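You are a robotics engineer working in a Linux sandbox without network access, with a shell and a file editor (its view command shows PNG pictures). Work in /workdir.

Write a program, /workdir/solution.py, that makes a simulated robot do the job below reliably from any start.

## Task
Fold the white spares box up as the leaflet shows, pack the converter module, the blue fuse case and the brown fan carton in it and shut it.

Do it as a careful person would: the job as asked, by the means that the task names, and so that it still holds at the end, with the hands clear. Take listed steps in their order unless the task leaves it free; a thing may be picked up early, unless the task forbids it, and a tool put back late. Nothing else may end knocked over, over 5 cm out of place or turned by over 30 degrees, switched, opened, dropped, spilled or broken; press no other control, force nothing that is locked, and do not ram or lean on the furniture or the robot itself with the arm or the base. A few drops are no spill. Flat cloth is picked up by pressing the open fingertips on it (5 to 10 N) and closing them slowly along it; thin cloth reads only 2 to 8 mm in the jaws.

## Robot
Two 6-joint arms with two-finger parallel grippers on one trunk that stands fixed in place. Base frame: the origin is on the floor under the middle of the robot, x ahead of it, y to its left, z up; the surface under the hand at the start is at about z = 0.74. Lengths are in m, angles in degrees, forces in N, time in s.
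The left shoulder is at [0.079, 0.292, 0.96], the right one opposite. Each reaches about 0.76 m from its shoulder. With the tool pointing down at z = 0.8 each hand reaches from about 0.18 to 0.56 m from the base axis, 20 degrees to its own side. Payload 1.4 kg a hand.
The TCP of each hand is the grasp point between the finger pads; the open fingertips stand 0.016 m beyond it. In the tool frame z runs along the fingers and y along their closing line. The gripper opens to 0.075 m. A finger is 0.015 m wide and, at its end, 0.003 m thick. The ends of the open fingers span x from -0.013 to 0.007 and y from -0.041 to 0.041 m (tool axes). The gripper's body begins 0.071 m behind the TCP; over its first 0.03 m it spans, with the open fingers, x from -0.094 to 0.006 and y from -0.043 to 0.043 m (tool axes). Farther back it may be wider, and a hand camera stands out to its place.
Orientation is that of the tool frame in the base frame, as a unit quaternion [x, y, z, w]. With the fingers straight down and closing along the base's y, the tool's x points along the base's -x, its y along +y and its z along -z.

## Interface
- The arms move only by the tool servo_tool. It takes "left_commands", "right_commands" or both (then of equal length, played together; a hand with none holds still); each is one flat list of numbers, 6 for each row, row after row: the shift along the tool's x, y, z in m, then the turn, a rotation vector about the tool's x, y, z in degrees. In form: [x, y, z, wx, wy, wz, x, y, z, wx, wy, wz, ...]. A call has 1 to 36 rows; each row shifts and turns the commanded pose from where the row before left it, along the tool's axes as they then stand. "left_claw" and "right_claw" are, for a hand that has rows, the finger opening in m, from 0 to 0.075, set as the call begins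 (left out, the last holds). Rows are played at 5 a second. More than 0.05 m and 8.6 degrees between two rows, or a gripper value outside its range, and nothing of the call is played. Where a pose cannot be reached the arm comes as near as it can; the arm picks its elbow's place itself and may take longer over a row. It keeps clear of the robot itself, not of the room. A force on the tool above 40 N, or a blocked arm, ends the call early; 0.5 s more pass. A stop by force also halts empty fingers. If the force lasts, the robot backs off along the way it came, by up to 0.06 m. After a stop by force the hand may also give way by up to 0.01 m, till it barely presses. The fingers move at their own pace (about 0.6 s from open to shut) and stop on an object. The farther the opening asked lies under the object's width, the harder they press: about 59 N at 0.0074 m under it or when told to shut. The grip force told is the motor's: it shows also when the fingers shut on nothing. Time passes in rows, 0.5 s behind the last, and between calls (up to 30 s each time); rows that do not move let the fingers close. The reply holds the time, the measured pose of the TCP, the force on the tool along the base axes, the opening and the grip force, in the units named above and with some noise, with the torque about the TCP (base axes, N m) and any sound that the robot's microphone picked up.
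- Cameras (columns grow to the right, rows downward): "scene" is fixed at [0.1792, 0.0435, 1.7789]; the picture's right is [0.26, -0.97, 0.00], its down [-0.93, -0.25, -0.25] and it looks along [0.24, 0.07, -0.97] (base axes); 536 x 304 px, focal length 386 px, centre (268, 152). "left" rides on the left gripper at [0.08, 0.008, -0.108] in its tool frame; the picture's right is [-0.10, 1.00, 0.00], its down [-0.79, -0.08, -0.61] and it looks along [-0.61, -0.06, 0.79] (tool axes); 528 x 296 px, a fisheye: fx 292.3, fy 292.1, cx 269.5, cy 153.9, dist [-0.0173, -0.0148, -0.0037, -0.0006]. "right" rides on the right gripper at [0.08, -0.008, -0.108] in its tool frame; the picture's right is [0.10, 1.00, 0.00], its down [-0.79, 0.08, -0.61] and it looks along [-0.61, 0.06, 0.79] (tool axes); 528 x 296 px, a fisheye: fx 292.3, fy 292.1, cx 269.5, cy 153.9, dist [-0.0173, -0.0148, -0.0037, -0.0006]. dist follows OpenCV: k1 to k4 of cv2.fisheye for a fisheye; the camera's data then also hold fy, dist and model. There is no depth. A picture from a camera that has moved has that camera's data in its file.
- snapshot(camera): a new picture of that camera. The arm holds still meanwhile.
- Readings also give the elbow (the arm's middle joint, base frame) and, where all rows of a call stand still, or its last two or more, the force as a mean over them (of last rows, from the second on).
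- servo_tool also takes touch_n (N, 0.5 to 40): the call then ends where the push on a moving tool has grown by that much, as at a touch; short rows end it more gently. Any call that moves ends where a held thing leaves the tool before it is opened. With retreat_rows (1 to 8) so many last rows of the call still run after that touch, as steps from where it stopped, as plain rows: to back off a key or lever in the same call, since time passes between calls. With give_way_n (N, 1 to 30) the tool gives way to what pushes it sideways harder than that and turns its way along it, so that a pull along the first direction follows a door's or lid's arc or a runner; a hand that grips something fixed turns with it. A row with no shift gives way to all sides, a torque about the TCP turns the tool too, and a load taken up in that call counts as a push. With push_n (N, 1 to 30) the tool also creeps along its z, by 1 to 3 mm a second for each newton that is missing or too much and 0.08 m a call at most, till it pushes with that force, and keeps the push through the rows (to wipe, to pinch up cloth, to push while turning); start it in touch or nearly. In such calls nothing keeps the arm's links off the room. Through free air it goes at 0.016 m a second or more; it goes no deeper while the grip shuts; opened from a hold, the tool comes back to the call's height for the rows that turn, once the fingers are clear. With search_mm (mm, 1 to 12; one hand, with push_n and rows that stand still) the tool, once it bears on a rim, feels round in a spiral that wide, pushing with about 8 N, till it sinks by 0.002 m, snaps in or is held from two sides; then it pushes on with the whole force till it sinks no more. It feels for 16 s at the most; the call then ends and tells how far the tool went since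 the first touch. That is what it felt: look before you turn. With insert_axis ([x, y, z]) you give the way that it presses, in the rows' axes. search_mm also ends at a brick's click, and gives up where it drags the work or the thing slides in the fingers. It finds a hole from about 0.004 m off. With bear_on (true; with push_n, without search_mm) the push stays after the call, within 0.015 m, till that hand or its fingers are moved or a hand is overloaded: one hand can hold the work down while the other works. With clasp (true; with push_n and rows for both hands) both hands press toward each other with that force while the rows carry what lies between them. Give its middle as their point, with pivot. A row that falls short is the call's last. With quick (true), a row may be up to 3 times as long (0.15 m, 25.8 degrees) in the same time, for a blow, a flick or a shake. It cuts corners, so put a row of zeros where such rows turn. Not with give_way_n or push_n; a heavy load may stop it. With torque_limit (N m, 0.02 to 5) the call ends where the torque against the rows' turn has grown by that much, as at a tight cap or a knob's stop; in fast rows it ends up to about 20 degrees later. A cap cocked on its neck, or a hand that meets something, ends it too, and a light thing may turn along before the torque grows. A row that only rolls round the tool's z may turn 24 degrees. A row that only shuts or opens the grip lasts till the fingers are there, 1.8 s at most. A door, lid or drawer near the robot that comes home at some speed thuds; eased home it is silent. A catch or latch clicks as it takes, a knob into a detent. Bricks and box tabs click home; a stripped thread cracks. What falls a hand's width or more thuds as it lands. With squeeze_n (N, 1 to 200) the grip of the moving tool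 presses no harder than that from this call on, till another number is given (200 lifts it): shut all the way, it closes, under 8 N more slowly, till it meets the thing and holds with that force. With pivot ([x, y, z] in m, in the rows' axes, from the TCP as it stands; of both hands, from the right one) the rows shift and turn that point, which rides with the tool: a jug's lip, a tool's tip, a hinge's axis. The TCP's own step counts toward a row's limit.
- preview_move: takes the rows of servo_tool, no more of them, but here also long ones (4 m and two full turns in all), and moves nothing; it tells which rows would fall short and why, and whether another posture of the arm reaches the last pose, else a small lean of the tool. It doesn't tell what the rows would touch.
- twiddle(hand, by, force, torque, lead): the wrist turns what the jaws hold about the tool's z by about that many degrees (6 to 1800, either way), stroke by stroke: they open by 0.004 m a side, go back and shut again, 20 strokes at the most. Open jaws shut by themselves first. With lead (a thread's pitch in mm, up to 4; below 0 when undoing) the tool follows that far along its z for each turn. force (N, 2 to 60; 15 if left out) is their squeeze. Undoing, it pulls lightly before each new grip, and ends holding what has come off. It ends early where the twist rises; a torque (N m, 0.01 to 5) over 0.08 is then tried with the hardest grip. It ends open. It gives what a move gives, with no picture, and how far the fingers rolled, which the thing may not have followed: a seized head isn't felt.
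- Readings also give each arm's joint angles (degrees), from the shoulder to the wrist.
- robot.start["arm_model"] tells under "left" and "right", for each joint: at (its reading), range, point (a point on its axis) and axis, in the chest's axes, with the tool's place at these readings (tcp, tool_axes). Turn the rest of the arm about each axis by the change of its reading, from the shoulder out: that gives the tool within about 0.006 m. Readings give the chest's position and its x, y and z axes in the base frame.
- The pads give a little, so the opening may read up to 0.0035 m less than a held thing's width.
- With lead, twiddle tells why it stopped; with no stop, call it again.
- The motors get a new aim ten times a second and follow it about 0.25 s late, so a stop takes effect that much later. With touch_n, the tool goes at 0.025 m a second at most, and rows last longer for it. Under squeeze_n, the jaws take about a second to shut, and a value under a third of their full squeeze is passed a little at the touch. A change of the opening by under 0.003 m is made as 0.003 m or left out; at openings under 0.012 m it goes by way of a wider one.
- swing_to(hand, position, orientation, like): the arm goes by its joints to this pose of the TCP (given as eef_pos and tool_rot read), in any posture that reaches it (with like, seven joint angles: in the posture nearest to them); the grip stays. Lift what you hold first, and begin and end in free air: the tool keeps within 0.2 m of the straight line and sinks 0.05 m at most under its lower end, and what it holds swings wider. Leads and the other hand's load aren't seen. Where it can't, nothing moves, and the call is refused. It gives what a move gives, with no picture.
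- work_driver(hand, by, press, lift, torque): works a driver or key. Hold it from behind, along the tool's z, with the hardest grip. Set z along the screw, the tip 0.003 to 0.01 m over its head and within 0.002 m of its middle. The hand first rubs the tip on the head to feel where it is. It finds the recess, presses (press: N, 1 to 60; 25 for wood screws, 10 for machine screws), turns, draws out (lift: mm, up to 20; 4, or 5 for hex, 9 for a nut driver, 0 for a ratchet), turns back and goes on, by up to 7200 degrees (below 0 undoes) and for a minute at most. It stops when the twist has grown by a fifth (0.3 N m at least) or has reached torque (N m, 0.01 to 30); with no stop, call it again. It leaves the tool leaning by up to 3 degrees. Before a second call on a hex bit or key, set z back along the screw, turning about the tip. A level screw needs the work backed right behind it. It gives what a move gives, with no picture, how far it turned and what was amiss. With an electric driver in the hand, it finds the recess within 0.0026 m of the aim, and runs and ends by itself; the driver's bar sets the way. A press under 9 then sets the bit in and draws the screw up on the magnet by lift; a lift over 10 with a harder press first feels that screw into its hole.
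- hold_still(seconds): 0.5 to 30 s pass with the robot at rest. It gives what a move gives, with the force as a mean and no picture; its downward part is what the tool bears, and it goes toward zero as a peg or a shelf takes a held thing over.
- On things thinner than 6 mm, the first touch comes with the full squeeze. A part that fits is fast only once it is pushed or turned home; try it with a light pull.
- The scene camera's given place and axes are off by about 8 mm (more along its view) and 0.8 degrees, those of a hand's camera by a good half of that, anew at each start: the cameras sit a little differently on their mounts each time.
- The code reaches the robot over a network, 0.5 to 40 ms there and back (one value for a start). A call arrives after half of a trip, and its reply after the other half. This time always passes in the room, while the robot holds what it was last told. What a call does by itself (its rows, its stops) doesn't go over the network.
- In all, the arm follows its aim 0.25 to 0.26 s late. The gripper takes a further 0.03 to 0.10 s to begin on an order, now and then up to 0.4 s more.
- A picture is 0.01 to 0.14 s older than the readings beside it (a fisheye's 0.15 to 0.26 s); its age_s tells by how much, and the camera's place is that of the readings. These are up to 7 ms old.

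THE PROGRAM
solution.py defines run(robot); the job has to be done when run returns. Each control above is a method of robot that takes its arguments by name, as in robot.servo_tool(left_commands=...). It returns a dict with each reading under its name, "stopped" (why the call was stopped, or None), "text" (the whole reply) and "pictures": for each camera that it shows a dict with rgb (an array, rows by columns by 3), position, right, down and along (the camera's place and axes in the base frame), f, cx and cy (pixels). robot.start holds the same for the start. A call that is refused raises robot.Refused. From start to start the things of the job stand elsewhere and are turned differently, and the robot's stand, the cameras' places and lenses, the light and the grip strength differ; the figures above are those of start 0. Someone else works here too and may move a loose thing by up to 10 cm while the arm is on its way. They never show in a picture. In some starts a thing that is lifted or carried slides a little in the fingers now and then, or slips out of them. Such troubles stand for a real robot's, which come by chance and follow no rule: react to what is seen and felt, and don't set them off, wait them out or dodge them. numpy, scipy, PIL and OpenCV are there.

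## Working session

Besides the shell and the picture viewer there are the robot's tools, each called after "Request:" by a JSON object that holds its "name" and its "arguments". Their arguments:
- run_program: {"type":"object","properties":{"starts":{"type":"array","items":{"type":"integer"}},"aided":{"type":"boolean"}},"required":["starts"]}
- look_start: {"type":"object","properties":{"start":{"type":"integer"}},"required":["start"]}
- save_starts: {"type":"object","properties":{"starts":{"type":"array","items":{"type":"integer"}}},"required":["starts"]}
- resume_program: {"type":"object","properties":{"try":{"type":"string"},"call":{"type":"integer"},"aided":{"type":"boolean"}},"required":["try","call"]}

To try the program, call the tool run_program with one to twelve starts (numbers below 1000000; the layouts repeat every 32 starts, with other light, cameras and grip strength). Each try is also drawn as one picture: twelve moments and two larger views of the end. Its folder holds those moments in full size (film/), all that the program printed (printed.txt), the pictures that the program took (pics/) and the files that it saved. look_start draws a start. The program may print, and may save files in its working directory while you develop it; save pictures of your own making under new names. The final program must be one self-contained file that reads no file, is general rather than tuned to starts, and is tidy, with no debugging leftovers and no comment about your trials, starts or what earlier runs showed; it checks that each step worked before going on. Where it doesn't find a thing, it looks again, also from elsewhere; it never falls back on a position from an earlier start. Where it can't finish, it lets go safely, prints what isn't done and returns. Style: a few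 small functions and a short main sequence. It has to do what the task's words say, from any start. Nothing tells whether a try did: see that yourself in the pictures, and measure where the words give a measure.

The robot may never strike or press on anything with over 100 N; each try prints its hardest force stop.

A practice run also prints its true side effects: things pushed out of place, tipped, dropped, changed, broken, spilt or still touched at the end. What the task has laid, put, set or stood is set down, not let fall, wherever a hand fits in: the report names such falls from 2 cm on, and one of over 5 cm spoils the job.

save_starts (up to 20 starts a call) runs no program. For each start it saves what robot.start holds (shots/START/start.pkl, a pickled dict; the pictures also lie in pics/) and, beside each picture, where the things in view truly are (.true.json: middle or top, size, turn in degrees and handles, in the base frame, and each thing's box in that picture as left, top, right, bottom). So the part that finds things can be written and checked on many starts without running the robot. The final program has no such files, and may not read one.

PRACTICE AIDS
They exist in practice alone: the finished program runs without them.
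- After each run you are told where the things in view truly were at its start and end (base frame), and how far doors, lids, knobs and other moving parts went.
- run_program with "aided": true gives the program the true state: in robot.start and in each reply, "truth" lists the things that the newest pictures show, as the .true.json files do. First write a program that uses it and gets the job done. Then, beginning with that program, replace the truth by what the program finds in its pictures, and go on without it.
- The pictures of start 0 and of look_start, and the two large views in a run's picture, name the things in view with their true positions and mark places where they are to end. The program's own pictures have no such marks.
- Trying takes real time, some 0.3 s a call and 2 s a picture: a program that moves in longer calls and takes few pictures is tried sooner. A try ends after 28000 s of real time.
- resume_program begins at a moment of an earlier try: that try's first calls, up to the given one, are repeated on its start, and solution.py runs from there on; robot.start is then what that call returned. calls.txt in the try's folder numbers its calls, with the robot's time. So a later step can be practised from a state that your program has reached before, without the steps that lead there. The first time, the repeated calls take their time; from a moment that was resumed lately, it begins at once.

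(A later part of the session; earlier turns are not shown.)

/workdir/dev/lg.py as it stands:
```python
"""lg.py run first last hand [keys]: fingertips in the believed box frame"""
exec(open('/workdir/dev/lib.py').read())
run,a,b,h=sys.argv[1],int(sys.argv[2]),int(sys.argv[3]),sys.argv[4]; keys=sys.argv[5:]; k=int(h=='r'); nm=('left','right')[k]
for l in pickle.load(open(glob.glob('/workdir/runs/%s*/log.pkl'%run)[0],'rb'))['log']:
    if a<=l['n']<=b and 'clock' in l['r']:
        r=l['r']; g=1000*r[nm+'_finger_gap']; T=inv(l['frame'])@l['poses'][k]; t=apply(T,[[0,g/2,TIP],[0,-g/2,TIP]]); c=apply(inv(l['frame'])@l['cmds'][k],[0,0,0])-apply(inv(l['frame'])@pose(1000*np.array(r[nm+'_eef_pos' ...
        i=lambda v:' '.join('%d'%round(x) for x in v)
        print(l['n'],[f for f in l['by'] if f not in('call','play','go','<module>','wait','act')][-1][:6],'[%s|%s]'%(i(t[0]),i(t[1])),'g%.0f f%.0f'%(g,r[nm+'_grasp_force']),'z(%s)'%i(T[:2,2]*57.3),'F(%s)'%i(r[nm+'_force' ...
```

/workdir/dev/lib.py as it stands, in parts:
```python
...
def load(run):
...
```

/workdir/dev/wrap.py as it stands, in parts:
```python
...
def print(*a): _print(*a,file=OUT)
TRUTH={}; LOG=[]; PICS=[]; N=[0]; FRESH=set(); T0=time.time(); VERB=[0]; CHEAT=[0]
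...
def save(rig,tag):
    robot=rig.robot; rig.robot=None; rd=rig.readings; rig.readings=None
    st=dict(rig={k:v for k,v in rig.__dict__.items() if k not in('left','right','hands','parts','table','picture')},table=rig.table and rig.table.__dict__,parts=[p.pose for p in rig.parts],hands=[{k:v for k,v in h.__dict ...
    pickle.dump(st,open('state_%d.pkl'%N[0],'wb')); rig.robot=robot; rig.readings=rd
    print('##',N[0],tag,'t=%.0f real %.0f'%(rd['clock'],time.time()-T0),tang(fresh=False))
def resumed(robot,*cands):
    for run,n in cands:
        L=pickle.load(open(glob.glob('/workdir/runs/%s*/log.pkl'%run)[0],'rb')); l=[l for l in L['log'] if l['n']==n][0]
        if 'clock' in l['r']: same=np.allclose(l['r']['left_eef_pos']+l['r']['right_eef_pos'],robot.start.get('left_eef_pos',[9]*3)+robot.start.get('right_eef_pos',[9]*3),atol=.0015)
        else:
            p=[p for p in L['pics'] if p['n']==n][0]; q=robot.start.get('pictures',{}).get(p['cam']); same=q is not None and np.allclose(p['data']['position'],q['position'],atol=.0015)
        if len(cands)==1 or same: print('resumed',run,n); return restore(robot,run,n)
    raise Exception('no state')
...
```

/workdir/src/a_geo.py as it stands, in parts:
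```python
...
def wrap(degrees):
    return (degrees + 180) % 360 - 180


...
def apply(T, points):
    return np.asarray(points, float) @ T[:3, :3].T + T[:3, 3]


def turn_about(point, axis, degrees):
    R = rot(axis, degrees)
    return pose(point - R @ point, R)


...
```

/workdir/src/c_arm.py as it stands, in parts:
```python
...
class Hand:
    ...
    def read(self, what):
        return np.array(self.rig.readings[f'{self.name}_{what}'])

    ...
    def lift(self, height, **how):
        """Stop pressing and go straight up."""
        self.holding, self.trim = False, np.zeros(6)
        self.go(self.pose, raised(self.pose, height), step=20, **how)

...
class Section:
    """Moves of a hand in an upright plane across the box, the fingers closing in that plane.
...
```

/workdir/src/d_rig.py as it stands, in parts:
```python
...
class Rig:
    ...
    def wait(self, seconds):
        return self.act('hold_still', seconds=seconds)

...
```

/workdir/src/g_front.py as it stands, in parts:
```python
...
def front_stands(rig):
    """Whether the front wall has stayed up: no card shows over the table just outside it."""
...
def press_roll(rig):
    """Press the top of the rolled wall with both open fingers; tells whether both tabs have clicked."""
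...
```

```bash
cd /workdir; python dev/lg.py 094_start0 668 683 r fw wt iw sR sL; python dev/lg.py 094_start0 694 699 l fw wt iw; echo; python dev/lg.py 094_start22 744 758 r fw wt iw sR sL; echo;  python dev/lg.py 094_start7 634 650 r fw wt iw sR sL; echo; python dev/lg.py 094_start28 690 693 l fw wt iw;  python dev/lg.py 094_start28 702 705 l fw wt iw; python dev/lg.py 094_start28 711 714 l fw wt iw; python - <<'E'
import pickle,glob
L=pickle.load(open(glob.glob('/workdir/runs/094_start28/log.pkl')[0],'rb'))
print(L['pics'][5]['truth'].get('wt'), L['pics'][5]['truth'].get('box'))
E
```

```text
668 follow [-4 -63 16|-4 -97 12] g34 f2 z(20 7) F(1 2 7) lag67 fw89 wt97 iw56 sR90 sL90 
669 follow [-5 -66 8|-5 -100 4] g34 f2 z(20 6) F(-2 1 3) lag53 fw89 wt97 iw63 sR90 sL90 
670 follow [-5 -66 8|-5 -91 7] g25 f20 z(19 3) F(-2 0 0) lag49 fw89 wt96 iw64 sR90 sL90 
671 follow [-2 -64 11|-3 -88 10] g24 f3 z(20 3) F(1 0 -1) lag49 fw89 wt83 iw79 sR90 sL90 STOP
672 follow [-3 -64 11|-3 -88 10] g24 f2 z(20 3) F(-1 0 0) lag0 fw89 wt84 iw78 sR90 sL90 
673 follow [-5 -69 9|-5 -93 8] g24 f2 z(19 2) F(-2 1 1) lag43 fw89 wt86 iw79 sR90 sL90 
674 pinch_ [-6 -68 9|-7 -86 9] g18 f24 z(18 1) F(0 -2 3) lag25 fw89 wt80 iw88 sR89 sL89 
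675 pinch_ [-5 -74 9|-5 -86 9] g12 f23 z(19 0) F(1 1 4) lag24 fw90 wt71 iw104 sR88 sL88 
676 pinch_ [-5 -78 7|-5 -87 7] g9 f28 z(18 0) F(2 4 12) lag60 fw90 wt71 iw109 sR88 sL88 
677 pinch_ [-6 -78 7|-6 -87 7] g9 f28 z(18 0) F(2 1 12) lag60 fw90 wt71 iw109 sR88 sL88 
678 pinch_ [-8 -78 4|-8 -87 4] g9 f28 z(18 0) F(1 1 17) lag93 fw90 wt71 iw109 sR88 sL88 
679 pinch_ [-8 -78 4|-8 -87 4] g9 f28 z(18 0) F(2 2 18) lag93 fw90 wt72 iw108 sR88 sL88 
680 pinch_ [-4 -78 10|-4 -87 10] g9 f28 z(19 0) F(-1 -2 0) lag2 fw90 wt73 iw108 sR88 sL88 
681 pinch_ [-7 -66 8|-7 -102 9] g36 f0 z(18 -1) F(-1 -2 0) lag4 fw90 wt74 iw104 sR88 sL88 
682 lift [-7 -69 94|-7 -105 95] g36 f0 z(18 -2) F(-2 -6 -1) lag6 fw90 wt75 iw104 sR88 sL88 
683 travel [-98 -622 256|-144 -681 259] g75 f0 z(-1 -2) F(0 0 -1) lag7 fw90 wt76 iw103 sR88 sL88 
694 settle [37 -78 69|-37 -78 69] g75 f0 z(1 -3) F(0 0 2) lag2 fw90 wt76 iw103 
695 settle [37 -76 66|-38 -76 67] g75 f0 z(0 -3) F(-4 2 0) lag1 fw90 wt76 iw103 
696 press_ [34 -76 54|-40 -76 55] g75 f0 z(-1 -3) F(2 -2 3) lag6 fw90 wt76 iw103 
697 press_ [33 -77 50|-41 -77 51] g75 f0 z(-1 -3) F(-1 1 17) lag53 fw90 wt81 iw98 
698 press_ [33 -77 49|-42 -77 51] g75 f0 z(-1 -3) F(-3 0 18) lag53 fw90 wt85 iw94 
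699 lift [33 -74 115|-42 -74 116] g75 f0 z(-1 -2) F(-1 0 -1) lag5 fw90 wt85 iw94 

744 follow [-1 -66 9|-1 -88 7] g22 f33 z(21 3) F(1 3 12) lag74 fw89 wt86 iw79 sR90 sL90 
745 follow [0 -61 7|-1 -86 5] g25 f3 z(21 4) F(-1 1 0) lag72 fw89 wt83 iw80 sR90 sL89 STOP
746 follow [0 -62 7|0 -86 5] g25 f3 z(21 4) F(0 0 0) lag0 fw89 wt86 iw77 sR89 sL89 
747 follow [1 -61 7|1 -85 5] g24 f2 z(21 4) F(1 1 0) lag73 fw89 wt87 iw76 sR89 sL89 STOP
748 follow [0 -61 7|0 -85 5] g24 f2 z(21 4) F(0 1 0) lag0 fw89 wt87 iw76 sR89 sL89 
749 pinch_ [-1 -71 7|-1 -86 7] g15 f0 z(19 0) F(0 1 0) lag24 fw90 wt70 iw109 sR88 sL88 STOP
750 pinch_ [-1 -71 7|-1 -86 6] g15 f0 z(20 0) F(0 0 0) lag0 fw90 wt70 iw109 sR88 sL88 
751 pinch_ [-4 -76 6|-4 -84 6] g9 f32 z(19 0) F(2 3 2) lag21 fw90 wt71 iw109 sR88 sL88 
752 pinch_ [-4 -77 4|-4 -85 4] g9 f32 z(19 0) F(-1 -1 12) lag57 fw90 wt71 iw109 sR88 sL88 
753 pinch_ [-4 -77 4|-4 -85 4] g9 f32 z(19 0) F(1 1 11) lag57 fw90 wt71 iw109 sR88 sL88 
754 pinch_ [-5 -78 2|-6 -86 2] g9 f32 z(19 -1) F(-3 -2 18) lag89 fw90 wt71 iw109 sR88 sL88 
755 pinch_ [-5 -78 2|-5 -86 2] g9 f31 z(19 -1) F(0 0 18) lag89 fw90 wt72 iw108 sR88 sL88 
756 pinch_ [-2 -75 6|-2 -84 6] g9 f31 z(20 0) F(-1 -3 -1) lag1 fw90 wt72 iw108 sR88 sL88 
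757 pinch_ [-3 -63 7|-3 -99 7] g36 f0 z(19 -1) F(-1 -1 -1) lag2 fw90 wt75 iw104 sR88 sL88 
758 lift [-3 -67 89|-4 -102 90] g36 f0 z(18 -2) F(2 4 0) lag9 fw90 wt76 iw103 sR88 sL88 

634 follow [0 -52 16|0 -86 10] g34 f2 z(20 9) F(-1 1 -1) lag1 fw89 wt96 iw55 sR90 sL90 
635 follow [-2 -63 9|-2 -98 5] g35 f3 z(20 6) F(2 7 7) lag72 fw89 wt96 iw64 sR90 sL90 
636 follow [0 -58 13|0 -83 10] g26 f10 z(21 5) F(0 0 0) lag76 fw89 wt96 iw64 sR90 sL90 STOP
637 follow [0 -58 12|0 -83 10] g26 f10 z(21 5) F(0 1 0) lag1 fw89 wt96 iw64 sR90 sL90 
638 follow [1 -56 13|1 -81 11] g25 f8 z(21 5) F(0 1 0) lag77 fw89 wt96 iw65 sR90 sL90 STOP
639 follow [1 -56 12|0 -81 10] g25 f8 z(21 5) F(0 1 -1) lag1 fw89 wt96 iw65 sR90 sL90 
640 follow [0 -61 10|-1 -86 9] g25 f9 z(20 4) F(4 7 3) lag72 fw89 wt95 iw65 sR90 sL90 
641 pinch_ [-3 -64 12|-3 -82 11] g18 f21 z(19 2) F(-1 0 4) lag30 fw89 wt79 iw90 sR90 sL89 
642 pinch_ [-2 -66 12|-2 -81 11] g15 f25 z(19 1) F(2 2 4) lag29 fw89 wt73 iw99 sR90 sL89 
643 pinch_ [-2 -73 10|-2 -83 9] g10 f27 z(19 1) F(0 -1 11) lag61 fw90 wt70 iw108 sR90 sL89 
644 pinch_ [-3 -73 10|-2 -82 9] g9 f27 z(20 1) F(2 2 12) lag61 fw90 wt71 iw109 sR90 sL89 
645 pinch_ [-4 -75 8|-4 -84 8] g9 f27 z(19 0) F(3 2 18) lag95 fw90 wt71 iw109 sR90 sL89 
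646 pinch_ [-4 -75 8|-4 -84 8] g9 f26 z(20 0) F(3 3 19) lag95 fw90 wt74 iw107 sR90 sL89 
647 pinch_ [0 -72 12|0 -82 12] g9 f26 z(20 1) F(0 0 -1) lag4 fw90 wt74 iw106 sR90 sL89 
648 pinch_ [-2 -62 11|-2 -98 11] g36 f0 z(20 0) F(-1 -1 0) lag6 fw90 wt75 iw104 sR90 sL89 
649 lift [-4 -68 93|-4 -104 94] g36 f0 z(19 -2) F(-3 -3 0) lag10 fw90 wt76 iw103 sR89 sL89 
650 travel [-122 -615 258|-170 -673 260] g75 f0 z(-1 -2) F(1 0 0) lag12 fw90 wt76 iw103 sR89 sL89 

690 press_ [35 -78 54|-40 -77 55] g75 f0 z(-1 -3) F(-3 0 2) lag7 fw90 wt70 iw108 
691 press_ [33 -79 51|-41 -78 52] g75 f0 z(-1 -3) F(-4 2 18) lag54 fw90 wt70 iw108 
692 press_ [34 -78 51|-41 -78 52] g75 f0 z(-1 -3) F(-3 -1 19) lag54 fw90 wt70 iw107 
693 lift [33 -79 117|-42 -78 118] g75 f0 z(-1 -2) F(0 1 0) lag4 fw90 wt70 iw107 
702 press_ [35 -75 55|-39 -75 56] g75 f0 z(0 -3) F(-2 2 1) lag4 fw90 wt70 iw107 
703 press_ [34 -76 51|-41 -76 52] g75 f0 z(-1 -4) F(-1 -2 18) lag48 fw90 wt70 iw107 
704 press_ [34 -75 51|-40 -75 52] g75 f0 z(-1 -4) F(-2 1 17) lag48 fw90 wt70 iw106 
705 lift [33 -75 117|-42 -75 118] g75 f0 z(-1 -3) F(0 1 -1) lag4 fw90 wt70 iw106 
711 press_ [35 -81 54|-40 -80 55] g75 f0 z(-1 -3) F(1 -2 3) lag9 fw90 wt70 iw106 
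712 press_ [34 -80 51|-41 -80 52] g75 f0 z(-1 -3) F(-5 1 20) lag54 fw90 wt71 iw106 
713 press_ [34 -80 51|-41 -80 52] g75 f0 z(-1 -3) F(-2 1 19) lag54 fw90 wt71 iw105 
714 lift [34 -80 117|-41 -80 118] g75 f0 z(-1 -2) F(0 0 0) lag4 fw90 wt70 iw106 
{'name': 'white spares box wall top', 'centre': [0.379, 0.145, 0.741], 'moves': 'turns', 'axis': [-1.0, 0.06, 0.0], 'pivot': [0.379, 0.149, 0.741], 'now': -0.0, 'shut_open': [90.0, 0.0]} {'name': 'white spares box', 'centre': [0.388, 0.283, 0.741], 'size': [0.203, 0.163, 0.003], 'yaw': -4.0, 'tilt': 0, 'foot_top_z': [0.74, 0.743]}
```

```bash
cd /workdir; python dev/lg.py 094_start28 566 589 r fw wt iw; python dev/lg.py 094_start0 584 596 r fw wt iw | cut -c1-110;  python dev/lg.py 094_start22 666 673 r fw wt iw;  python dev/lg.py 094_start7 555 562 r fw wt iw; python dev/lg.py 094_start28 585 586 l fw wt iw
```

```text
566 swing [-3 -149 45|-3 -166 18] g32 f2 z(19 46) F(0 -2 -2) lag20 fw0 wt13 iw17 
567 swing [-3 -149 46|-4 -166 19] g32 f1 z(19 46) F(0 -1 -3) lag23 fw0 wt13 iw18 
568 swing [-3 -148 47|-4 -165 20] g32 f2 z(19 46) F(0 -4 -3) lag27 fw0 wt14 iw18 
569 swing [-3 -148 47|-4 -165 20] g32 f2 z(19 46) F(0 -2 -2) lag31 fw0 wt14 iw18 
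570 swing [-3 -148 49|-3 -165 21] g32 f2 z(19 46) F(1 -3 -4) lag35 fw0 wt15 iw18 
571 swing [-3 -146 50|-3 -164 23] g32 f2 z(19 46) F(0 -4 -5) lag37 fw0 wt17 iw20 
572 swing [-3 -146 50|-3 -163 23] g32 f3 z(19 46) F(-1 -4 -4) lag39 fw0 wt17 iw20 
573 swing [-3 -145 52|-3 -163 24] g33 f2 z(20 46) F(0 -6 -5) lag44 fw0 wt18 iw21 
574 swing [-3 -145 53|-3 -162 25] g33 f3 z(19 46) F(0 -5 -3) lag46 fw0 wt19 iw22 
575 swing [-3 -143 55|-3 -160 27] g33 f3 z(20 46) F(-1 -4 -5) lag47 fw0 wt22 iw23 
576 swing [-3 -142 56|-3 -159 28] g33 f3 z(20 46) F(-2 -6 -1) lag47 fw0 wt26 iw24 
577 swing [-3 -140 58|-3 -157 30] g33 f2 z(19 46) F(0 -5 -4) lag47 fw0 wt30 iw24 
578 swing [-4 -136 61|-3 -153 33] g32 f2 z(19 46) F(-1 -6 -2) lag42 fw0 wt39 iw24 
579 swing [-3 -130 63|-3 -147 35] g32 f2 z(19 46) F(1 -4 -4) lag33 fw0 wt50 iw24 
580 swing [-3 -127 63|-3 -144 35] g32 f1 z(19 46) F(-2 -6 0) lag25 fw0 wt56 iw24 
581 swing [-3 -123 64|-3 -140 36] g32 f1 z(19 46) F(1 -5 -1) lag22 fw0 wt63 iw24 
582 swing [-3 -121 63|-3 -138 36] g32 f1 z(20 45) F(-1 -5 0) lag19 fw0 wt69 iw23 
583 swing [-2 -118 63|-3 -136 36] g32 f1 z(19 45) F(-2 -6 0) lag18 fw0 wt72 iw23 
584 swing [-3 -116 62|-3 -133 35] g32 f1 z(20 46) F(0 -6 1) lag17 fw0 wt77 iw23 
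585 swing [-2 -113 63|-2 -130 36] g32 f1 z(20 45) F(-1 -4 0) lag15 fw0 wt84 iw23 
586 swing [-1 -110 63|-1 -127 36] g32 f0 z(20 45) F(0 -5 3) lag13 fw0 wt87 iw22 
587 crease [-2 -109 64|-2 -126 37] g32 f0 z(20 46) F(0 -4 2) lag11 fw0 wt92 iw20 
588 draw_o [-3 -256 108|-3 -272 81] g32 f0 z(19 46) F(1 0 -2) lag2 fw0 wt53 iw10 
589 lift [-2 -256 108|-2 -273 81] g32 f0 z(19 46) F(0 0 -1) lag2 fw9 wt53 iw10 
584 swing [-3 -138 60|-3 -155 33] g32 f3 z(20 46) F(-2 -6 -6) lag41 fw0 wt41 iw17 
585 swing [-3 -136 61|-4 -153 33] g32 f1 z(20 46) F(0 -6 -1) lag37 fw0 wt46 iw17 
586 swing [-3 -131 63|-4 -148 36] g32 f2 z(20 46) F(-1 -5 -1) lag33 fw0 wt55 iw17 
587 swing [-3 -129 63|-4 -146 35] g32 f1 z(20 46) F(-2 -6 0) lag29 fw0 wt58 iw17 
588 swing [-4 -125 65|-4 -142 37] g32 f1 z(20 46) F(1 -4 -2) lag26 fw0 wt66 iw17 
589 swing [-4 -121 64|-4 -138 37] g32 f1 z(20 46) F(-2 -6 1) lag20 fw0 wt73 iw17 
590 swing [-4 -118 64|-4 -136 36] g32 f1 z(20 46) F(0 -6 1) lag17 fw0 wt77 iw16 
591 swing [-3 -116 64|-3 -133 36] g32 f1 z(20 46) F(-2 -6 -1) lag16 fw0 wt81 iw16 
592 swing [-3 -113 63|-3 -131 36] g32 f1 z(20 45) F(-1 -5 2) lag15 fw0 wt87 iw16 
593 swing [-2 -111 64|-2 -128 36] g32 f0 z(20 45) F(0 -5 2) lag13 fw0 wt91 iw16 
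594 crease [-3 -109 64|-3 -126 37] g32 f0 z(20 46) F(0 -4 1) lag10 fw0 wt95 iw14 
595 draw_o [-1 -255 107|-1 -272 80] g32 f0 z(20 46) F(1 1 -1) lag3 fw0 wt55 iw6 
596 lift [-1 -255 107|-1 -272 80] g32 f0 z(20 46) F(1 0 -1) lag3 fw9 wt55 iw6 
666 swing [-3 -121 64|-3 -137 37] g32 f0 z(20 46) F(-1 -5 1) lag18 fw0 wt75 iw17 
667 swing [-3 -118 64|-3 -135 37] g32 f1 z(20 45) F(0 -4 0) lag15 fw0 wt79 iw17 
668 swing [-3 -116 64|-3 -133 37] g32 f1 z(20 45) F(-1 -5 2) lag14 fw0 wt83 iw16 
669 swing [-3 -113 63|-3 -130 36] g32 f1 z(20 45) F(-2 -5 2) lag13 fw0 wt88 iw16 
670 swing [-2 -111 63|-2 -128 36] g32 f0 z(20 45) F(-2 -6 3) lag12 fw0 wt93 iw16 
671 crease [-3 -108 64|-3 -125 37] g32 f0 z(20 46) F(1 -5 1) lag9 fw0 wt98 iw14 
672 draw_o [-3 -255 106|-3 -271 79] g32 f0 z(20 46) F(2 1 -2) lag3 fw0 wt57 iw6 
673 lift [-3 -255 106|-3 -271 79] g32 f0 z(20 46) F(0 1 -1) lag3 fw9 wt57 iw6 
555 swing [-5 -121 65|-5 -138 37] g33 f2 z(19 46) F(-1 -5 1) lag16 fw0 wt68 iw23 
556 swing [-5 -118 65|-5 -136 37] g33 f1 z(20 45) F(-1 -6 1) lag15 fw0 wt72 iw23 
557 swing [-4 -115 65|-4 -133 38] g33 f1 z(19 46) F(-1 -5 0) lag13 fw0 wt77 iw23 
558 swing [-4 -112 64|-4 -130 37] g33 f0 z(20 45) F(0 -4 0) lag12 fw0 wt82 iw22 
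559 swing [-3 -111 63|-3 -128 35] g32 f0 z(20 46) F(-2 -6 4) lag12 fw0 wt86 iw22 
560 crease [-4 -109 64|-4 -126 36] g32 f0 z(20 46) F(0 -3 1) lag9 fw0 wt90 iw20 
561 draw_o [-3 -255 107|-3 -272 80] g32 f0 z(20 46) F(2 1 -1) lag2 fw0 wt52 iw10 
562 lift [-3 -255 107|-3 -272 80] g32 f0 z(20 46) F(0 0 -1) lag2 fw9 wt52 iw10 
585 swing [-14 -119 2|-14 -119 2] g0 f44 z(1 -33) F(0 0 25) lag95 fw0 wt84 iw23 
586 swing [-14 -119 2|-14 -119 2] g0 f44 z(1 -33) F(0 0 24) lag95 fw0 wt87 iw22 
```

```bash
cd /workdir; cat > solution.py <<'E'
exec(open('/workdir/dev/wrap.py').read())
def show(rig,tag):
    h=rig.right; g=h.gap; T=inv(rig.frame)@h.pose
    print(N[0],tag,'g%.1f f%.0f'%(g,h.read('grasp_force')),'z%.1f'%apply(T,[0,0,TIP])[2],'Fz%.0f'%h.read('force')[2],' '.join('%s %.1f'%(k,TRUTH[k]['now']) for k in('fw','wt','iw')))
def main(robot):
    rig=resumed(robot,('094_start28',671)); hand=rig.right; rig.clicks=0
    cut=Section(rig.right, (-10, -81.5), -90, 180, 20, 'inner')
    hand.trim = np.zeros(6)
    cut.go((11, 16, 15, 0, 6), gap=15, still=2); show(rig,'15')
    cut.go((8.4, 16, 10, 0, 6), gap=0, squeeze=45, still=6); show(rig,'sq')
    pinched = hand.pose
    hand.go(pinched,press=10); rig.wait(4); show(rig,'p10')
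    hand.go(pinched,press=19); rig.wait(4); show(rig,'p19')
    hand.go(pinched,press=14,gap=hand.gap-1.2,still=3); show(rig,'light')
    for i in range(4): rig.wait(4); show(rig,'w')
    hand.go(pinched,press=19)
    for i in range(3): rig.wait(4); show(rig,'w19')
    hand.go(pinched, still=2); show(rig,'off')
    hand.go(pinched, gap=36, still=3); show(rig,'open')
    hand.lift(90); show(rig,'lift'); save(rig,'x')
E
```

```text
(no output)
```

Request:
{"name": "resume_program", "arguments": {"try": "094_start28", "call": 671, "aided": true}}

```text
start 28: the program ran to its end; ended at 1329 s after 18 calls; force stops 3, the hardest at 40 N; side effects: sp box is still touched; picture: runs/095_start28/film.png
truly, at the start (base frame, m): white spares box middle [0.388, 0.283, 0.741], turned -4.0 degrees; converter module middle [0.345, -0.077, 0.749], turned 110.0 degrees; white spares box inside top [0.388, 0.285, 0.743], turned -4.0 degrees; blue fuse case middle [0.237, -0.015, 0.749], turned -107.0 degrees; brown fan carton middle [0.449, -0.06, 0.749], turned 58.0 degrees; white spares box front wall middle [0.381, 0.175, 0.741], turned to -0.0 degrees (shut 90.0, open 0.0); white spares box left side middle [0.26, 0.292, 0.741], turned to 0.0 degrees (shut 90.0, open 0.0); white spares box back wall middle [0.395, 0.391, 0.741], turned to -0.0 degrees (shut 90.0, open 0.0); white spares box wall top middle [0.379, 0.145, 0.741], turned to -0.0 degrees (shut 90.0, open 0.0); white spares box left front ear middle [0.253, 0.184, 0.741], turned to -0.0 degrees (shut 90.0, open 0.0); white spares box right side middle [0.516, 0.275, 0.741], turned to 0.0 degrees (shut 90.0, open 0.0); white spares box inner wall middle [0.377, 0.116, 0.741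], turned to -0.0 degrees (shut 90.0, open 0.0); white spares box left back ear middle [0.267, 0.399, 0.741], turned to 0.0 degrees (shut 90.0, open 0.0); white spares box right front ear middle [0.509, 0.168, 0.741], turned to -0.0 degrees (shut 90.0, open 0.0); white spares box right back ear middle [0.523, 0.382, 0.741], turned to 0.0 degrees (shut 90.0, open 0.0); white spares box lid middle [0.402, 0.494, 0.741], turned to 0.0 degrees (shut 90.0, open 0.0)
truly, at the end (base frame, m): white spares box middle [0.405, 0.192, 0.741], turned -2.0 degrees; converter module middle [0.394, -0.117, 0.749], turned 108.0 degrees; white spares box inside top [0.405, 0.193, 0.743], turned -2.0 degrees; blue fuse case middle [0.394, -0.244, 0.749], turned -107.0 degrees; brown fan carton middle [0.459, -0.106, 0.749], turned 58.0 degrees; white spares box wall top middle [0.402, 0.113, 0.796], turned to 69.6 degrees (shut 90.0, open 0.0); white spares box back wall middle [0.409, 0.3, 0.742], turned to 0.2 degrees (shut 90.0, open 0.0); white spares box left back ear middle [0.335, 0.276, 0.769], turned to 83.8 degrees (shut 90.0, open 0.0); white spares box inner wall middle [0.402, 0.117, 0.771], turned to 108.8 degrees (shut 90.0, open 0.0); white spares box front wall middle [0.401, 0.11, 0.768], turned to 89.8 degrees (shut 90.0, open 0.0); white spares box right back ear middle [0.481, 0.27, 0.769], turned to 84.0 degrees (shut 90.0, open 0.0); white spares box left side middle [0.303, 0.196, 0.768], turned to 88.3 degrees (shut 90.0, open 0.0); white spares box left front ear middle [0.329, 0.116, 0.769], turned to 89.6 degrees (shut 90.0, open 0.0); white spares box right side middle [0.507, 0.187, 0.768], turned to 88.3 degrees (shut 90.0, open 0.0); white spares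 box right front ear middle [0.474, 0.11, 0.769], turned to 89.6 degrees (shut 90.0, open 0.0); white spares box lid middle [0.413, 0.403, 0.742], turned to -0.2 degrees (shut 90.0, open 0.0)
truly, parts that move: white spares box front wall turns from 90 (shut) to 0 (open) degrees: -0 at the start, -2 to 91.9 on the way, 89.8 at the end; white spares box left side turns from 90 (shut) to 0 (open) degrees: 0 at the start, 0 to 136.7 on the way, 88.3 at the end; white spares box back wall turns from 90 (shut) to 0 (open) degrees: -0 at the start, -1.2 to 0.5 on the way, 0.2 at the end; white spares box wall top turns from 90 (shut) to 0 (open) degrees: -0 at the start, -0.1 to 96.9 on the way, 69.6 at the end; white spares box left front ear turns from 90 (shut) to 0 (open) degrees: -0 at the start, -4.3 to 140.3 on the way, 89.6 at the end; white spares box right side turns from 90 (shut) to 0 (open) degrees: 0 at the start, 0 to 138.2 on the way, 88.3 at the end; white spares box inner wall turns from 90 (shut) to 0 (open) degrees: -0 at the start, -0.1 to 109.8 on the way, 108.8 at the end; white spares box left back ear turns from 90 (shut) to 0 (open) degrees: 0 at the start, -4.3 to 141.6 on the way, 83.8 at the end
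```

```bash
cd /workdir; cat runs/095_start28/out.txt
```

```text
resumed 094_start28 671
672 15 g18.2 f29 z13.3 Fz5 fw 89.0 wt 82.5 iw 83.6
673 sq g16.3 f36 z13.4 Fz6 fw 89.6 wt 77.2 iw 91.2
675 p10 g8.6 f43 z12.0 Fz10 fw 89.9 wt 70.5 iw 109.6
677 p19 g8.6 f43 z9.4 Fz17 fw 89.9 wt 70.7 iw 109.4
678 light g8.6 f42 z10.6 Fz12 fw 89.9 wt 70.8 iw 109.3
679 w g8.6 f42 z10.6 Fz12 fw 89.9 wt 70.9 iw 109.2
680 w g8.6 f42 z10.6 Fz12 fw 89.9 wt 71.0 iw 109.2
681 w g8.6 f42 z10.6 Fz12 fw 89.9 wt 71.0 iw 109.1
682 w g8.6 f42 z10.7 Fz12 fw 89.9 wt 71.1 iw 109.0
684 w19 g8.6 f42 z9.4 Fz18 fw 89.9 wt 71.2 iw 109.0
685 w19 g8.6 f42 z9.4 Fz18 fw 89.9 wt 71.3 iw 108.9
686 w19 g8.6 f42 z9.4 Fz18 fw 89.9 wt 71.3 iw 108.8
687 off g8.6 f43 z14.4 Fz0 fw 89.9 wt 71.5 iw 108.7
688 open g35.5 f0 z13.8 Fz0 fw 89.8 wt 69.6 iw 108.8
689 lift g35.5 f0 z103.9 Fz-1 fw 89.8 wt 69.6 iw 108.8
## 689 x t=1329 real 998 ebL 84 iw 109 wt 70 efL 90 fw 90 sL 88 efR 90 ebR 84 sR 88
```

```bash
cd /workdir; cat > solution.py <<'E'
exec(open('/workdir/dev/wrap.py').read())
def show(rig,tag):
    h=rig.right; g=h.gap; T=inv(rig.frame)@h.pose
    print(N[0],tag,'g%.1f f%.0f'%(g,h.read('grasp_force')),np.round(apply(T,[0,0,TIP])),np.round(T[:2,2]*57.3),'F',h.read('force'),' '.join('%s %.1f'%(k,TRUTH[k]['now']) for k in('fw','wt','iw')))
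def main(robot):
    rig=resumed(robot,('094_start28',671)); hand=rig.right; rig.clicks=0
    cut=Section(rig.right, (-10, -81.5), -90, 180, 20, 'inner')
    hand.trim = np.zeros(6)
    cut.go((11, 16, 15, 0, 6), gap=15, still=2); show(rig,'15')
    cut.go((8.4, 16, 10, 0, 6), gap=0, squeeze=28, still=6); show(rig,'sq')
    pinched = hand.pose
    for press in (3,3,3,8,8,12,12,17,17):
        hand.go(*[pinched@turn_about(np.array([0,0,8.]),Y,a) for a in (8,-8,0)],press=press); show(rig,'wiggle %d'%press)
    hand.go(pinched, still=2); show(rig,'off')
    hand.go(pinched, gap=36, still=3); show(rig,'open')
    hand.lift(90); show(rig,'lift'); save(rig,'x')
E
```

```text
(no output)
```

Request:
{"name": "resume_program", "arguments": {"try": "094_start28", "call": 671, "aided": true}}

```text
start 28: the program ran to its end; ended at 1298 s after 14 calls; force stops 0; side effects: sp box is still touched; picture: runs/096_start28/film.png
truly, at the start (base frame, m): white spares box middle [0.388, 0.283, 0.741], turned -4.0 degrees; converter module middle [0.345, -0.077, 0.749], turned 110.0 degrees; white spares box inside top [0.388, 0.285, 0.743], turned -4.0 degrees; blue fuse case middle [0.237, -0.015, 0.749], turned -107.0 degrees; brown fan carton middle [0.449, -0.06, 0.749], turned 58.0 degrees; white spares box front wall middle [0.381, 0.175, 0.741], turned to -0.0 degrees (shut 90.0, open 0.0); white spares box left side middle [0.26, 0.292, 0.741], turned to 0.0 degrees (shut 90.0, open 0.0); white spares box back wall middle [0.395, 0.391, 0.741], turned to -0.0 degrees (shut 90.0, open 0.0); white spares box wall top middle [0.379, 0.145, 0.741], turned to -0.0 degrees (shut 90.0, open 0.0); white spares box left front ear middle [0.253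, 0.184, 0.741], turned to -0.0 degrees (shut 90.0, open 0.0); white spares box right side middle [0.516, 0.275, 0.741], turned to 0.0 degrees (shut 90.0, open 0.0); white spares box inner wall middle [0.377, 0.116, 0.741], turned to -0.0 degrees (shut 90.0, open 0.0); white spares box left back ear middle [0.267, 0.399, 0.741], turned to 0.0 degrees (shut 90.0, open 0.0); white spares box right front ear middle [0.509, 0.168, 0.741], turned to -0.0 degrees (shut 90.0, open 0.0); white spares box right back ear middle [0.523, 0.382, 0.741], turned to 0.0 degrees (shut 90.0, open 0.0); white spares box lid middle [0.402, 0.494, 0.741], turned to 0.0 degrees (shut 90.0, open 0.0)
truly, at the end (base frame, m): white spares box middle [0.405, 0.192, 0.741], turned -2.0 degrees; converter module middle [0.394, -0.117, 0.749], turned 108.0 degrees; white spares box inside top [0.405, 0.193, 0.743], turned -2.0 degrees; blue fuse case middle [0.394, -0.244, 0.749], turned -107.0 degrees; brown fan carton middle [0.459, -0.106, 0.749], turned 58.0 degrees; white spares box wall top middle [0.402, 0.113, 0.795], turned to 77.3 degrees (shut 90.0, open 0.0); white spares box back wall middle [0.409, 0.3, 0.742], turned to 0.2 degrees (shut 90.0, open 0.0); white spares box left back ear middle [0.335, 0.276, 0.769], turned to 83.9 degrees (shut 90.0, open 0.0); white spares box inner wall middle [0.402, 0.117, 0.77], turned to 101.8 degrees (shut 90.0, open 0.0); white spares box front wall middle [0.402, 0.11, 0.768], turned to 89.6 degrees (shut 90.0, open 0.0); white spares box right back ear middle [0.481, 0.27, 0.769], turned to 84.0 degrees (shut 90.0, open 0.0); white spares box left side middle [0.303, 0.196, 0.768], turned to 88.6 degrees (shut 90.0, open 0.0); white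 spares box left front ear middle [0.329, 0.116, 0.769], turned to 89.6 degrees (shut 90.0, open 0.0); white spares box right side middle [0.507, 0.188, 0.768], turned to 88.6 degrees (shut 90.0, open 0.0); white spares box lid middle [0.413, 0.403, 0.742], turned to -0.2 degrees (shut 90.0, open 0.0); white spares box left lid wing middle [0.296, 0.411, 0.742], turned to 0.0 degrees (shut 90.0, open 0.0)
truly, parts that move: white spares box front wall turns from 90 (shut) to 0 (open) degrees: -0 at the start, -0 to 90 on the way, 89.6 at the end; white spares box left side turns from 90 (shut) to 0 (open) degrees: 0 at the start, 0 to 90 on the way, 88.6 at the end; white spares box back wall turns from 90 (shut) to 0 (open) degrees: -0 at the start, -0 to 0.2 on the way, 0.2 at the end; white spares box wall top turns from 90 (shut) to 0 (open) degrees: -0 at the start, -0 to 95.4 on the way, 77.3 at the end; white spares box left front ear turns from 90 (shut) to 0 (open) degrees: -0 at the start, -0 to 89.7 on the way, 89.6 at the end; white spares box right side turns from 90 (shut) to 0 (open) degrees: 0 at the start, 0 to 90 on the way, 88.6 at the end; white spares box inner wall turns from 90 (shut) to 0 (open) degrees: -0 at the start, -0 to 109.6 on the way, 101.8 at the end; white spares box left back ear turns from 90 (shut) to 0 (open) degrees: 0 at the start, 0 to 83.9 on the way, 83.9 at the end
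```

```bash
cd /workdir; cat runs/096_start28/out.txt
```

```text
resumed 094_start28 671
672 15 g18.6 f36 [-10. -78.  13.] [18.  1.] F [-2.8 -4.4  4.3] fw 88.9 wt 84.7 iw 80.5
673 sq g18.2 f28 [-10. -78.  13.] [18.  0.] F [-0.9 -3.1  5.1] fw 89.1 wt 83.2 iw 82.5
674 wiggle 3 g9.0 f27 [ -8. -83.  14.] [19. -1.] F [-2.8 -2.9  3.7] fw 90.0 wt 70.5 iw 109.6
675 wiggle 3 g9.0 f27 [ -8. -83.  14.] [19. -1.] F [-4.3 -5.3  2.4] fw 89.9 wt 71.4 iw 108.7
676 wiggle 3 g9.0 f27 [ -8. -83.  14.] [19. -1.] F [-0.8 -0.3  1.1] fw 89.9 wt 71.9 iw 108.3
677 wiggle 8 g9.0 f27 [ -9. -83.  12.] [19. -1.] F [-1.5 -1.3  5.7] fw 90.0 wt 72.6 iw 107.6
678 wiggle 8 g9.0 f27 [-10. -83.  11.] [19. -1.] F [-3.6 -3.7  7.8] fw 90.0 wt 73.4 iw 106.8
679 wiggle 12 g9.0 f28 [-10. -84.   9.] [18. -1.] F [-4.  -3.7 10.6] fw 89.9 wt 74.3 iw 105.9
680 wiggle 12 g9.0 f27 [-10. -84.   9.] [19. -1.] F [-1.7 -3.1 10.8] fw 89.8 wt 75.1 iw 105.1
681 wiggle 17 g9.0 f28 [-11. -84.   7.] [18. -2.] F [-2.  -2.3 14. ] fw 90.0 wt 76.1 iw 104.2
682 wiggle 17 g9.0 f28 [-12. -85.   6.] [18. -1.] F [-2.4 -2.1 13.6] fw 90.0 wt 77.2 iw 103.1
683 off g9.0 f27 [ -9. -83.  11.] [18. -1.] F [-2.2 -3.1  0.5] fw 89.9 wt 77.3 iw 103.0
684 open g35.8 f0 [ -9. -79.  13.] [18. -0.] F [-1.  -0.8  0.1] fw 89.6 wt 77.2 iw 101.8
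685 lift g35.8 f0 [ -9. -78. 103.] [18. -0.] F [-2.2 -3.2 -0.6] fw 89.6 wt 77.3 iw 101.8
## 685 x t=1298 real 25 ebL 84 iw 102 wt 77 efL 90 fw 90 sL 89 efR 90 ebR 84 sR 89
```

```bash
cd /workdir; python - <<'E'
s=open('solution.py').read()
s=s.replace("""    for press in (3,3,3,8,8,12,12,17,17):
        hand.go(*[pinched@turn_about(np.array([0,0,8.]),Y,a) for a in (8,-8,0)],press=press); show(rig,'wiggle %d'%press)""","""    for press in (3,10)+(18,)*8:
        hand.go(*[pinched@turn_about(np.array([0,0,8.]),Y,a) for a in (10,-10,10,-10,10,-10,0)],press=press); show(rig,'wiggle %d'%press)""").replace("'off')","'off')").replace("save(rig,'x')","print(front_stands(rig)); press_roll(rig)")
open('solution.py','w').write(s)
E
```

```text
(no output)
```

Request:
{"name": "resume_program", "arguments": {"try": "094_start28", "call": 671, "aided": true}}

```text
start 28: the program ran to its end; ended at 1351 s after 28 calls; force stops 0; side effects: none; picture: runs/097_start28/film.png
truly, at the start (base frame, m): white spares box middle [0.388, 0.283, 0.741], turned -4.0 degrees; converter module middle [0.345, -0.077, 0.749], turned 110.0 degrees; white spares box inside top [0.388, 0.285, 0.743], turned -4.0 degrees; blue fuse case middle [0.237, -0.015, 0.749], turned -107.0 degrees; brown fan carton middle [0.449, -0.06, 0.749], turned 58.0 degrees; white spares box front wall middle [0.381, 0.175, 0.741], turned to -0.0 degrees (shut 90.0, open 0.0); white spares box left side middle [0.26, 0.292, 0.741], turned to 0.0 degrees (shut 90.0, open 0.0); white spares box back wall middle [0.395, 0.391, 0.741], turned to -0.0 degrees (shut 90.0, open 0.0); white spares box wall top middle [0.379, 0.145, 0.741], turned to -0.0 degrees (shut 90.0, open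 0.0); white spares box left front ear middle [0.253, 0.184, 0.741], turned to -0.0 degrees (shut 90.0, open 0.0); white spares box right side middle [0.516, 0.275, 0.741], turned to 0.0 degrees (shut 90.0, open 0.0); white spares box inner wall middle [0.377, 0.116, 0.741], turned to -0.0 degrees (shut 90.0, open 0.0); white spares box left back ear middle [0.267, 0.399, 0.741], turned to 0.0 degrees (shut 90.0, open 0.0); white spares box right front ear middle [0.509, 0.168, 0.741], turned to -0.0 degrees (shut 90.0, open 0.0); white spares box right back ear middle [0.523, 0.382, 0.741], turned to 0.0 degrees (shut 90.0, open 0.0); white spares box lid middle [0.402, 0.494, 0.741], turned to 0.0 degrees (shut 90.0, open 0.0)
truly, at the end (base frame, m): white spares box middle [0.405, 0.192, 0.741], turned -2.0 degrees; converter module middle [0.394, -0.117, 0.749], turned 108.0 degrees; white spares box inside top [0.405, 0.193, 0.743], turned -2.0 degrees; blue fuse case middle [0.394, -0.244, 0.749], turned -107.0 degrees; brown fan carton middle [0.459, -0.106, 0.749], turned 58.0 degrees; white spares box wall top middle [0.402, 0.113, 0.795], turned to 90.2 degrees (shut 90.0, open 0.0); white spares box inner wall middle [0.402, 0.117, 0.768], turned to 89.0 degrees (shut 90.0, open 0.0); white spares box front wall middle [0.402, 0.11, 0.768], turned to 89.5 degrees (shut 90.0, open 0.0); white spares box left side middle [0.303, 0.195, 0.768], turned to 89.2 degrees (shut 90.0, open 0.0); white spares box right side middle [0.507, 0.188, 0.768], turned to 89.2 degrees (shut 90.0, open 0.0); white spares box left back ear middle [0.335, 0.276, 0.768], turned to 83.8 degrees (shut 90.0, open 0.0); white spares box right back ear middle [0.481, 0.27, 0.768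], turned to 83.9 degrees (shut 90.0, open 0.0); white spares box back wall middle [0.409, 0.3, 0.742], turned to 0.1 degrees (shut 90.0, open 0.0); white spares box lid middle [0.413, 0.403, 0.742], turned to -0.1 degrees (shut 90.0, open 0.0); leaflet middle [0.689, 0.25, 0.873], turned -94.0 degrees; white spares box left lid wing middle [0.296, 0.41, 0.742], turned to 0.0 degrees (shut 90.0, open 0.0)
truly, parts that move: white spares box front wall turns from 90 (shut) to 0 (open) degrees: -0 at the start, -0 to 90 on the way, 89.5 at the end; white spares box left side turns from 90 (shut) to 0 (open) degrees: 0 at the start, 0 to 90 on the way, 89.2 at the end; white spares box back wall turns from 90 (shut) to 0 (open) degrees: -0 at the start, -0 to 0.2 on the way, 0.1 at the end; white spares box wall top turns from 90 (shut) to 0 (open) degrees: -0 at the start, -0 to 95.4 on the way, 90.2 at the end; white spares box left front ear turns from 90 (shut) to 0 (open) degrees: -0 at the start, -0 to 89.7 on the way, 89.6 at the end; white spares box right side turns from 90 (shut) to 0 (open) degrees: 0 at the start, 0 to 90 on the way, 89.2 at the end; white spares box inner wall turns from 90 (shut) to 0 (open) degrees: -0 at the start, -0 to 108.4 on the way, 89 at the end; white spares box left back ear turns from 90 (shut) to 0 (open) degrees: 0 at the start, 0 to 83.9 on the way, 83.8 at the end
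```

```bash
cd /workdir; cat runs/097_start28/out.txt
```

```text
resumed 094_start28 671
672 15 g17.9 f28 [-10. -78.  13.] [18.  1.] F [-0.8 -1.3  5.5] fw 89.0 wt 82.4 iw 83.7
673 sq g17.9 f26 [-10. -78.  13.] [18.  1.] F [-4.1 -6.2  4.6] fw 89.0 wt 81.6 iw 85.0
674 wiggle 3 g9.0 f28 [ -9. -83.  14.] [19. -1.] F [-2.9 -3.8  1.1] fw 89.9 wt 71.8 iw 108.4
675 wiggle 10 g9.0 f28 [-11. -84.   9.] [19. -1.] F [-3.4 -3.5  8. ] fw 89.9 wt 74.1 iw 106.1
676 wiggle 18 g9.0 f28 [-13. -85.   3.] [18. -1.] F [-1.9 -1.7 14.8] fw 89.8 wt 77.6 iw 102.7
677 HEARD click, click
677 wiggle 18 g9.0 f28 [-14. -85.   0.] [18. -1.] F [-1.1 -1.7 13. ] fw 90.0 wt 80.0 iw 100.4
678 wiggle 18 g9.0 f28 [-16. -85.  -2.] [17. -1.] F [-0.4 -0.6  9.2] fw 89.9 wt 80.5 iw 99.9
679 wiggle 18 g9.0 f28 [-18. -85.  -2.] [17. -1.] F [-1.4 -0.1 10.7] fw 89.9 wt 80.8 iw 99.6
680 wiggle 18 g9.0 f28 [-20. -85.  -2.] [17. -1.] F [-2.4 -1.2 13.1] fw 89.9 wt 81.1 iw 99.3
681 wiggle 18 g9.0 f28 [-22. -85.  -3.] [16. -1.] F [-2.4 -1.2 13.7] fw 89.9 wt 81.4 iw 99.1
682 wiggle 18 g9.0 f28 [-24. -85.  -3.] [16. -1.] F [-2.4 -1.4 14.6] fw 89.9 wt 81.5 iw 99.0
683 wiggle 18 g9.0 f28 [-25. -85.  -2.] [15. -1.] F [-0.3  3.1 15.4] fw 90.0 wt 81.5 iw 98.9
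684 off g9.0 f27 [-22. -84.   3.] [16. -1.] F [-3.1 -1.9 -2.9] fw 89.7 wt 81.5 iw 98.9
685 open g35.8 f0 [-14. -83.   8.] [16. -0.] F [ 0.4  0.7 -0.3] fw 89.5 wt 81.3 iw 97.9
686 lift g35.8 f0 [-14. -83.  98.] [17.  0.] F [-0.5 -1.8 -1.3] fw 89.5 wt 81.3 iw 97.9
## 690 front_stands=True t=1326 real 54 ebL 84 iw 98 wt 81 efL 90 fw 90 sL 89 efR 90 ebR 84 sR 89
True
## 699 press_roll=True t=1351 real 70 ebL 84 iw 89 wt 90 efL 90 fw 90 sL 89 efR 90 ebR 84 sR 89
```

```bash
cd /workdir; python dev/lg.py 094_start28 716 746 r fw wt iw | cut -c1-100; python dev/lg.py 094_start28 716 726 l fw wt iw | cut -c1-100
```

```text
717 press_ [-102 -623 237|-149 -681 237] g75 f0 z(0 0) F(0 0 0) lag1 fw90 wt70 iw106 
718 settle [-102 -623 237|-149 -681 237] g75 f0 z(0 0) F(1 0 0) lag1 fw90 wt70 iw106 
719 settle [-102 -623 237|-149 -681 237] g75 f0 z(0 0) F(0 1 0) lag1 fw90 wt70 iw106 
720 press_ [-102 -623 237|-149 -681 237] g75 f0 z(0 0) F(0 0 0) lag1 fw90 wt70 iw106 
721 press_ [-102 -623 237|-149 -681 237] g75 f0 z(0 0) F(0 0 0) lag1 fw90 wt70 iw106 
722 travel [5 -83 178|6 -155 156] g75 f0 z(-1 16) F(-4 -3 -1) lag18 fw90 wt70 iw106 
724 settle [-1 -52 80|-1 -98 79] g46 f0 z(20 1) F(2 4 0) lag9 fw90 wt70 iw106 
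725 settle [-5 -57 70|-5 -102 70] g46 f0 z(19 0) F(1 1 0) lag3 fw90 wt70 iw106 
726 settle [-5 -57 71|-5 -103 71] g46 f0 z(19 0) F(-1 -2 -1) lag2 fw90 wt70 iw106 
727 settle [-5 -56 68|-4 -102 68] g46 f0 z(19 0) F(2 2 0) lag2 fw90 wt70 iw106 
728 settle [-5 -57 68|-5 -103 68] g46 f0 z(19 0) F(0 1 0) lag5 fw90 wt70 iw106 
729 follow [-4 -56 65|-4 -102 65] g46 f0 z(20 0) F(-2 -3 0) lag1 fw90 wt70 iw105 
730 follow [-3 -56 57|-3 -102 57] g46 f0 z(20 0) F(1 2 1) lag0 fw90 wt70 iw105 
731 follow [-3 -55 56|-3 -101 56] g46 f0 z(20 0) F(2 4 4) lag7 fw65 wt52 iw63 
732 follow [-4 -55 55|-4 -100 54] g46 f0 z(20 0) F(2 4 7) lag18 fw65 wt52 iw62 
733 follow [-3 -55 54|-3 -101 53] g46 f0 z(20 1) F(-1 0 11) lag34 fw65 wt55 iw60 
734 follow [-3 -56 51|-3 -102 51] g46 f1 z(20 0) F(-6 -6 14) lag53 fw64 wt61 iw55 
735 follow [-3 -55 49|-3 -101 49] g46 f2 z(20 0) F(-6 -6 20) lag76 fw64 wt66 iw50 
736 follow [-3 -62 48|-3 -98 48] g36 f3 z(21 0) F(-4 -3 26) lag84 fw65 wt70 iw46 
737 follow [-3 -70 48|-2 -95 48] g25 f6 z(21 0) F(-6 -5 28) lag87 fw66 wt73 iw42 
738 pinch_ [-4 -77 50|-4 -92 51] g15 f2 z(20 -1) F(-3 -4 15) lag59 fw68 wt74 iw40 
739 pinch_ [-4 -87 51|-4 -87 51] g0 f22 z(20 -2) F(-3 -3 15) lag59 fw71 wt72 iw42 
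740 pinch_ [-3 -88 52|-3 -88 52] g0 f23 z(21 -2) F(2 2 13) lag58 fw71 wt72 iw43 
741 pinch_ [-4 -89 52|-4 -89 52] g0 f23 z(20 -2) F(0 0 13) lag58 fw70 wt70 iw46 
742 pinch_ [-4 -89 50|-4 -89 50] g0 f22 z(20 -2) F(2 0 19) lag89 fw70 wt70 iw46 
743 pinch_ [-5 -90 50|-5 -90 50] g0 f23 z(20 -2) F(0 0 19) lag88 fw69 wt71 iw44 
744 pinch_ [-3 -91 56|-3 -91 56] g0 f22 z(21 -2) F(-1 -2 0) lag6 fw62 wt59 iw53 
745 pinch_ [-3 -77 56|-2 -112 58] g36 f0 z(21 -3) F(-1 -2 2) lag9 fw68 wt58 iw54 
746 lift [-1 -77 147|-1 -113 149] g36 f0 z(22 -3) F(-3 -3 -2) lag2 fw53 wt55 iw55 
717 press_ [-9 67 56|-9 -5 75] g75 f0 z(0 -14) F(0 -1 2) lag5 fw90 wt70 iw106 
718 settle [-9 31 17|-9 31 17] g0 f44 z(0 -15) F(1 1 0) lag5 fw90 wt70 iw106 
719 settle [-10 34 12|-10 34 12] g0 f45 z(0 -15) F(-1 0 1) lag4 fw90 wt70 iw106 
720 press_ [-11 36 2|-11 36 2] g0 f44 z(0 -14) F(-2 1 4) lag9 fw90 wt70 iw106 
721 press_ [-11 38 -1|-11 38 -1] g0 f45 z(0 -14) F(-3 -1 23) lag47 fw90 wt70 iw106 
722 travel [-12 38 -1|-12 38 -1] g0 f45 z(0 -14) F(0 0 21) lag47 fw90 wt70 iw106 
724 settle [-8 36 -1|-8 36 -1] g0 f45 z(0 -14) F(-1 -1 21) lag47 fw90 wt70 iw106 
725 settle [-8 36 -1|-8 36 -1] g0 f45 z(0 -14) F(-1 0 22) lag47 fw90 wt70 iw106 
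726 settle [-8 36 -1|-8 36 -1] g0 f44 z(0 -14) F(-1 0 21) lag47 fw90 wt70 iw106 
```

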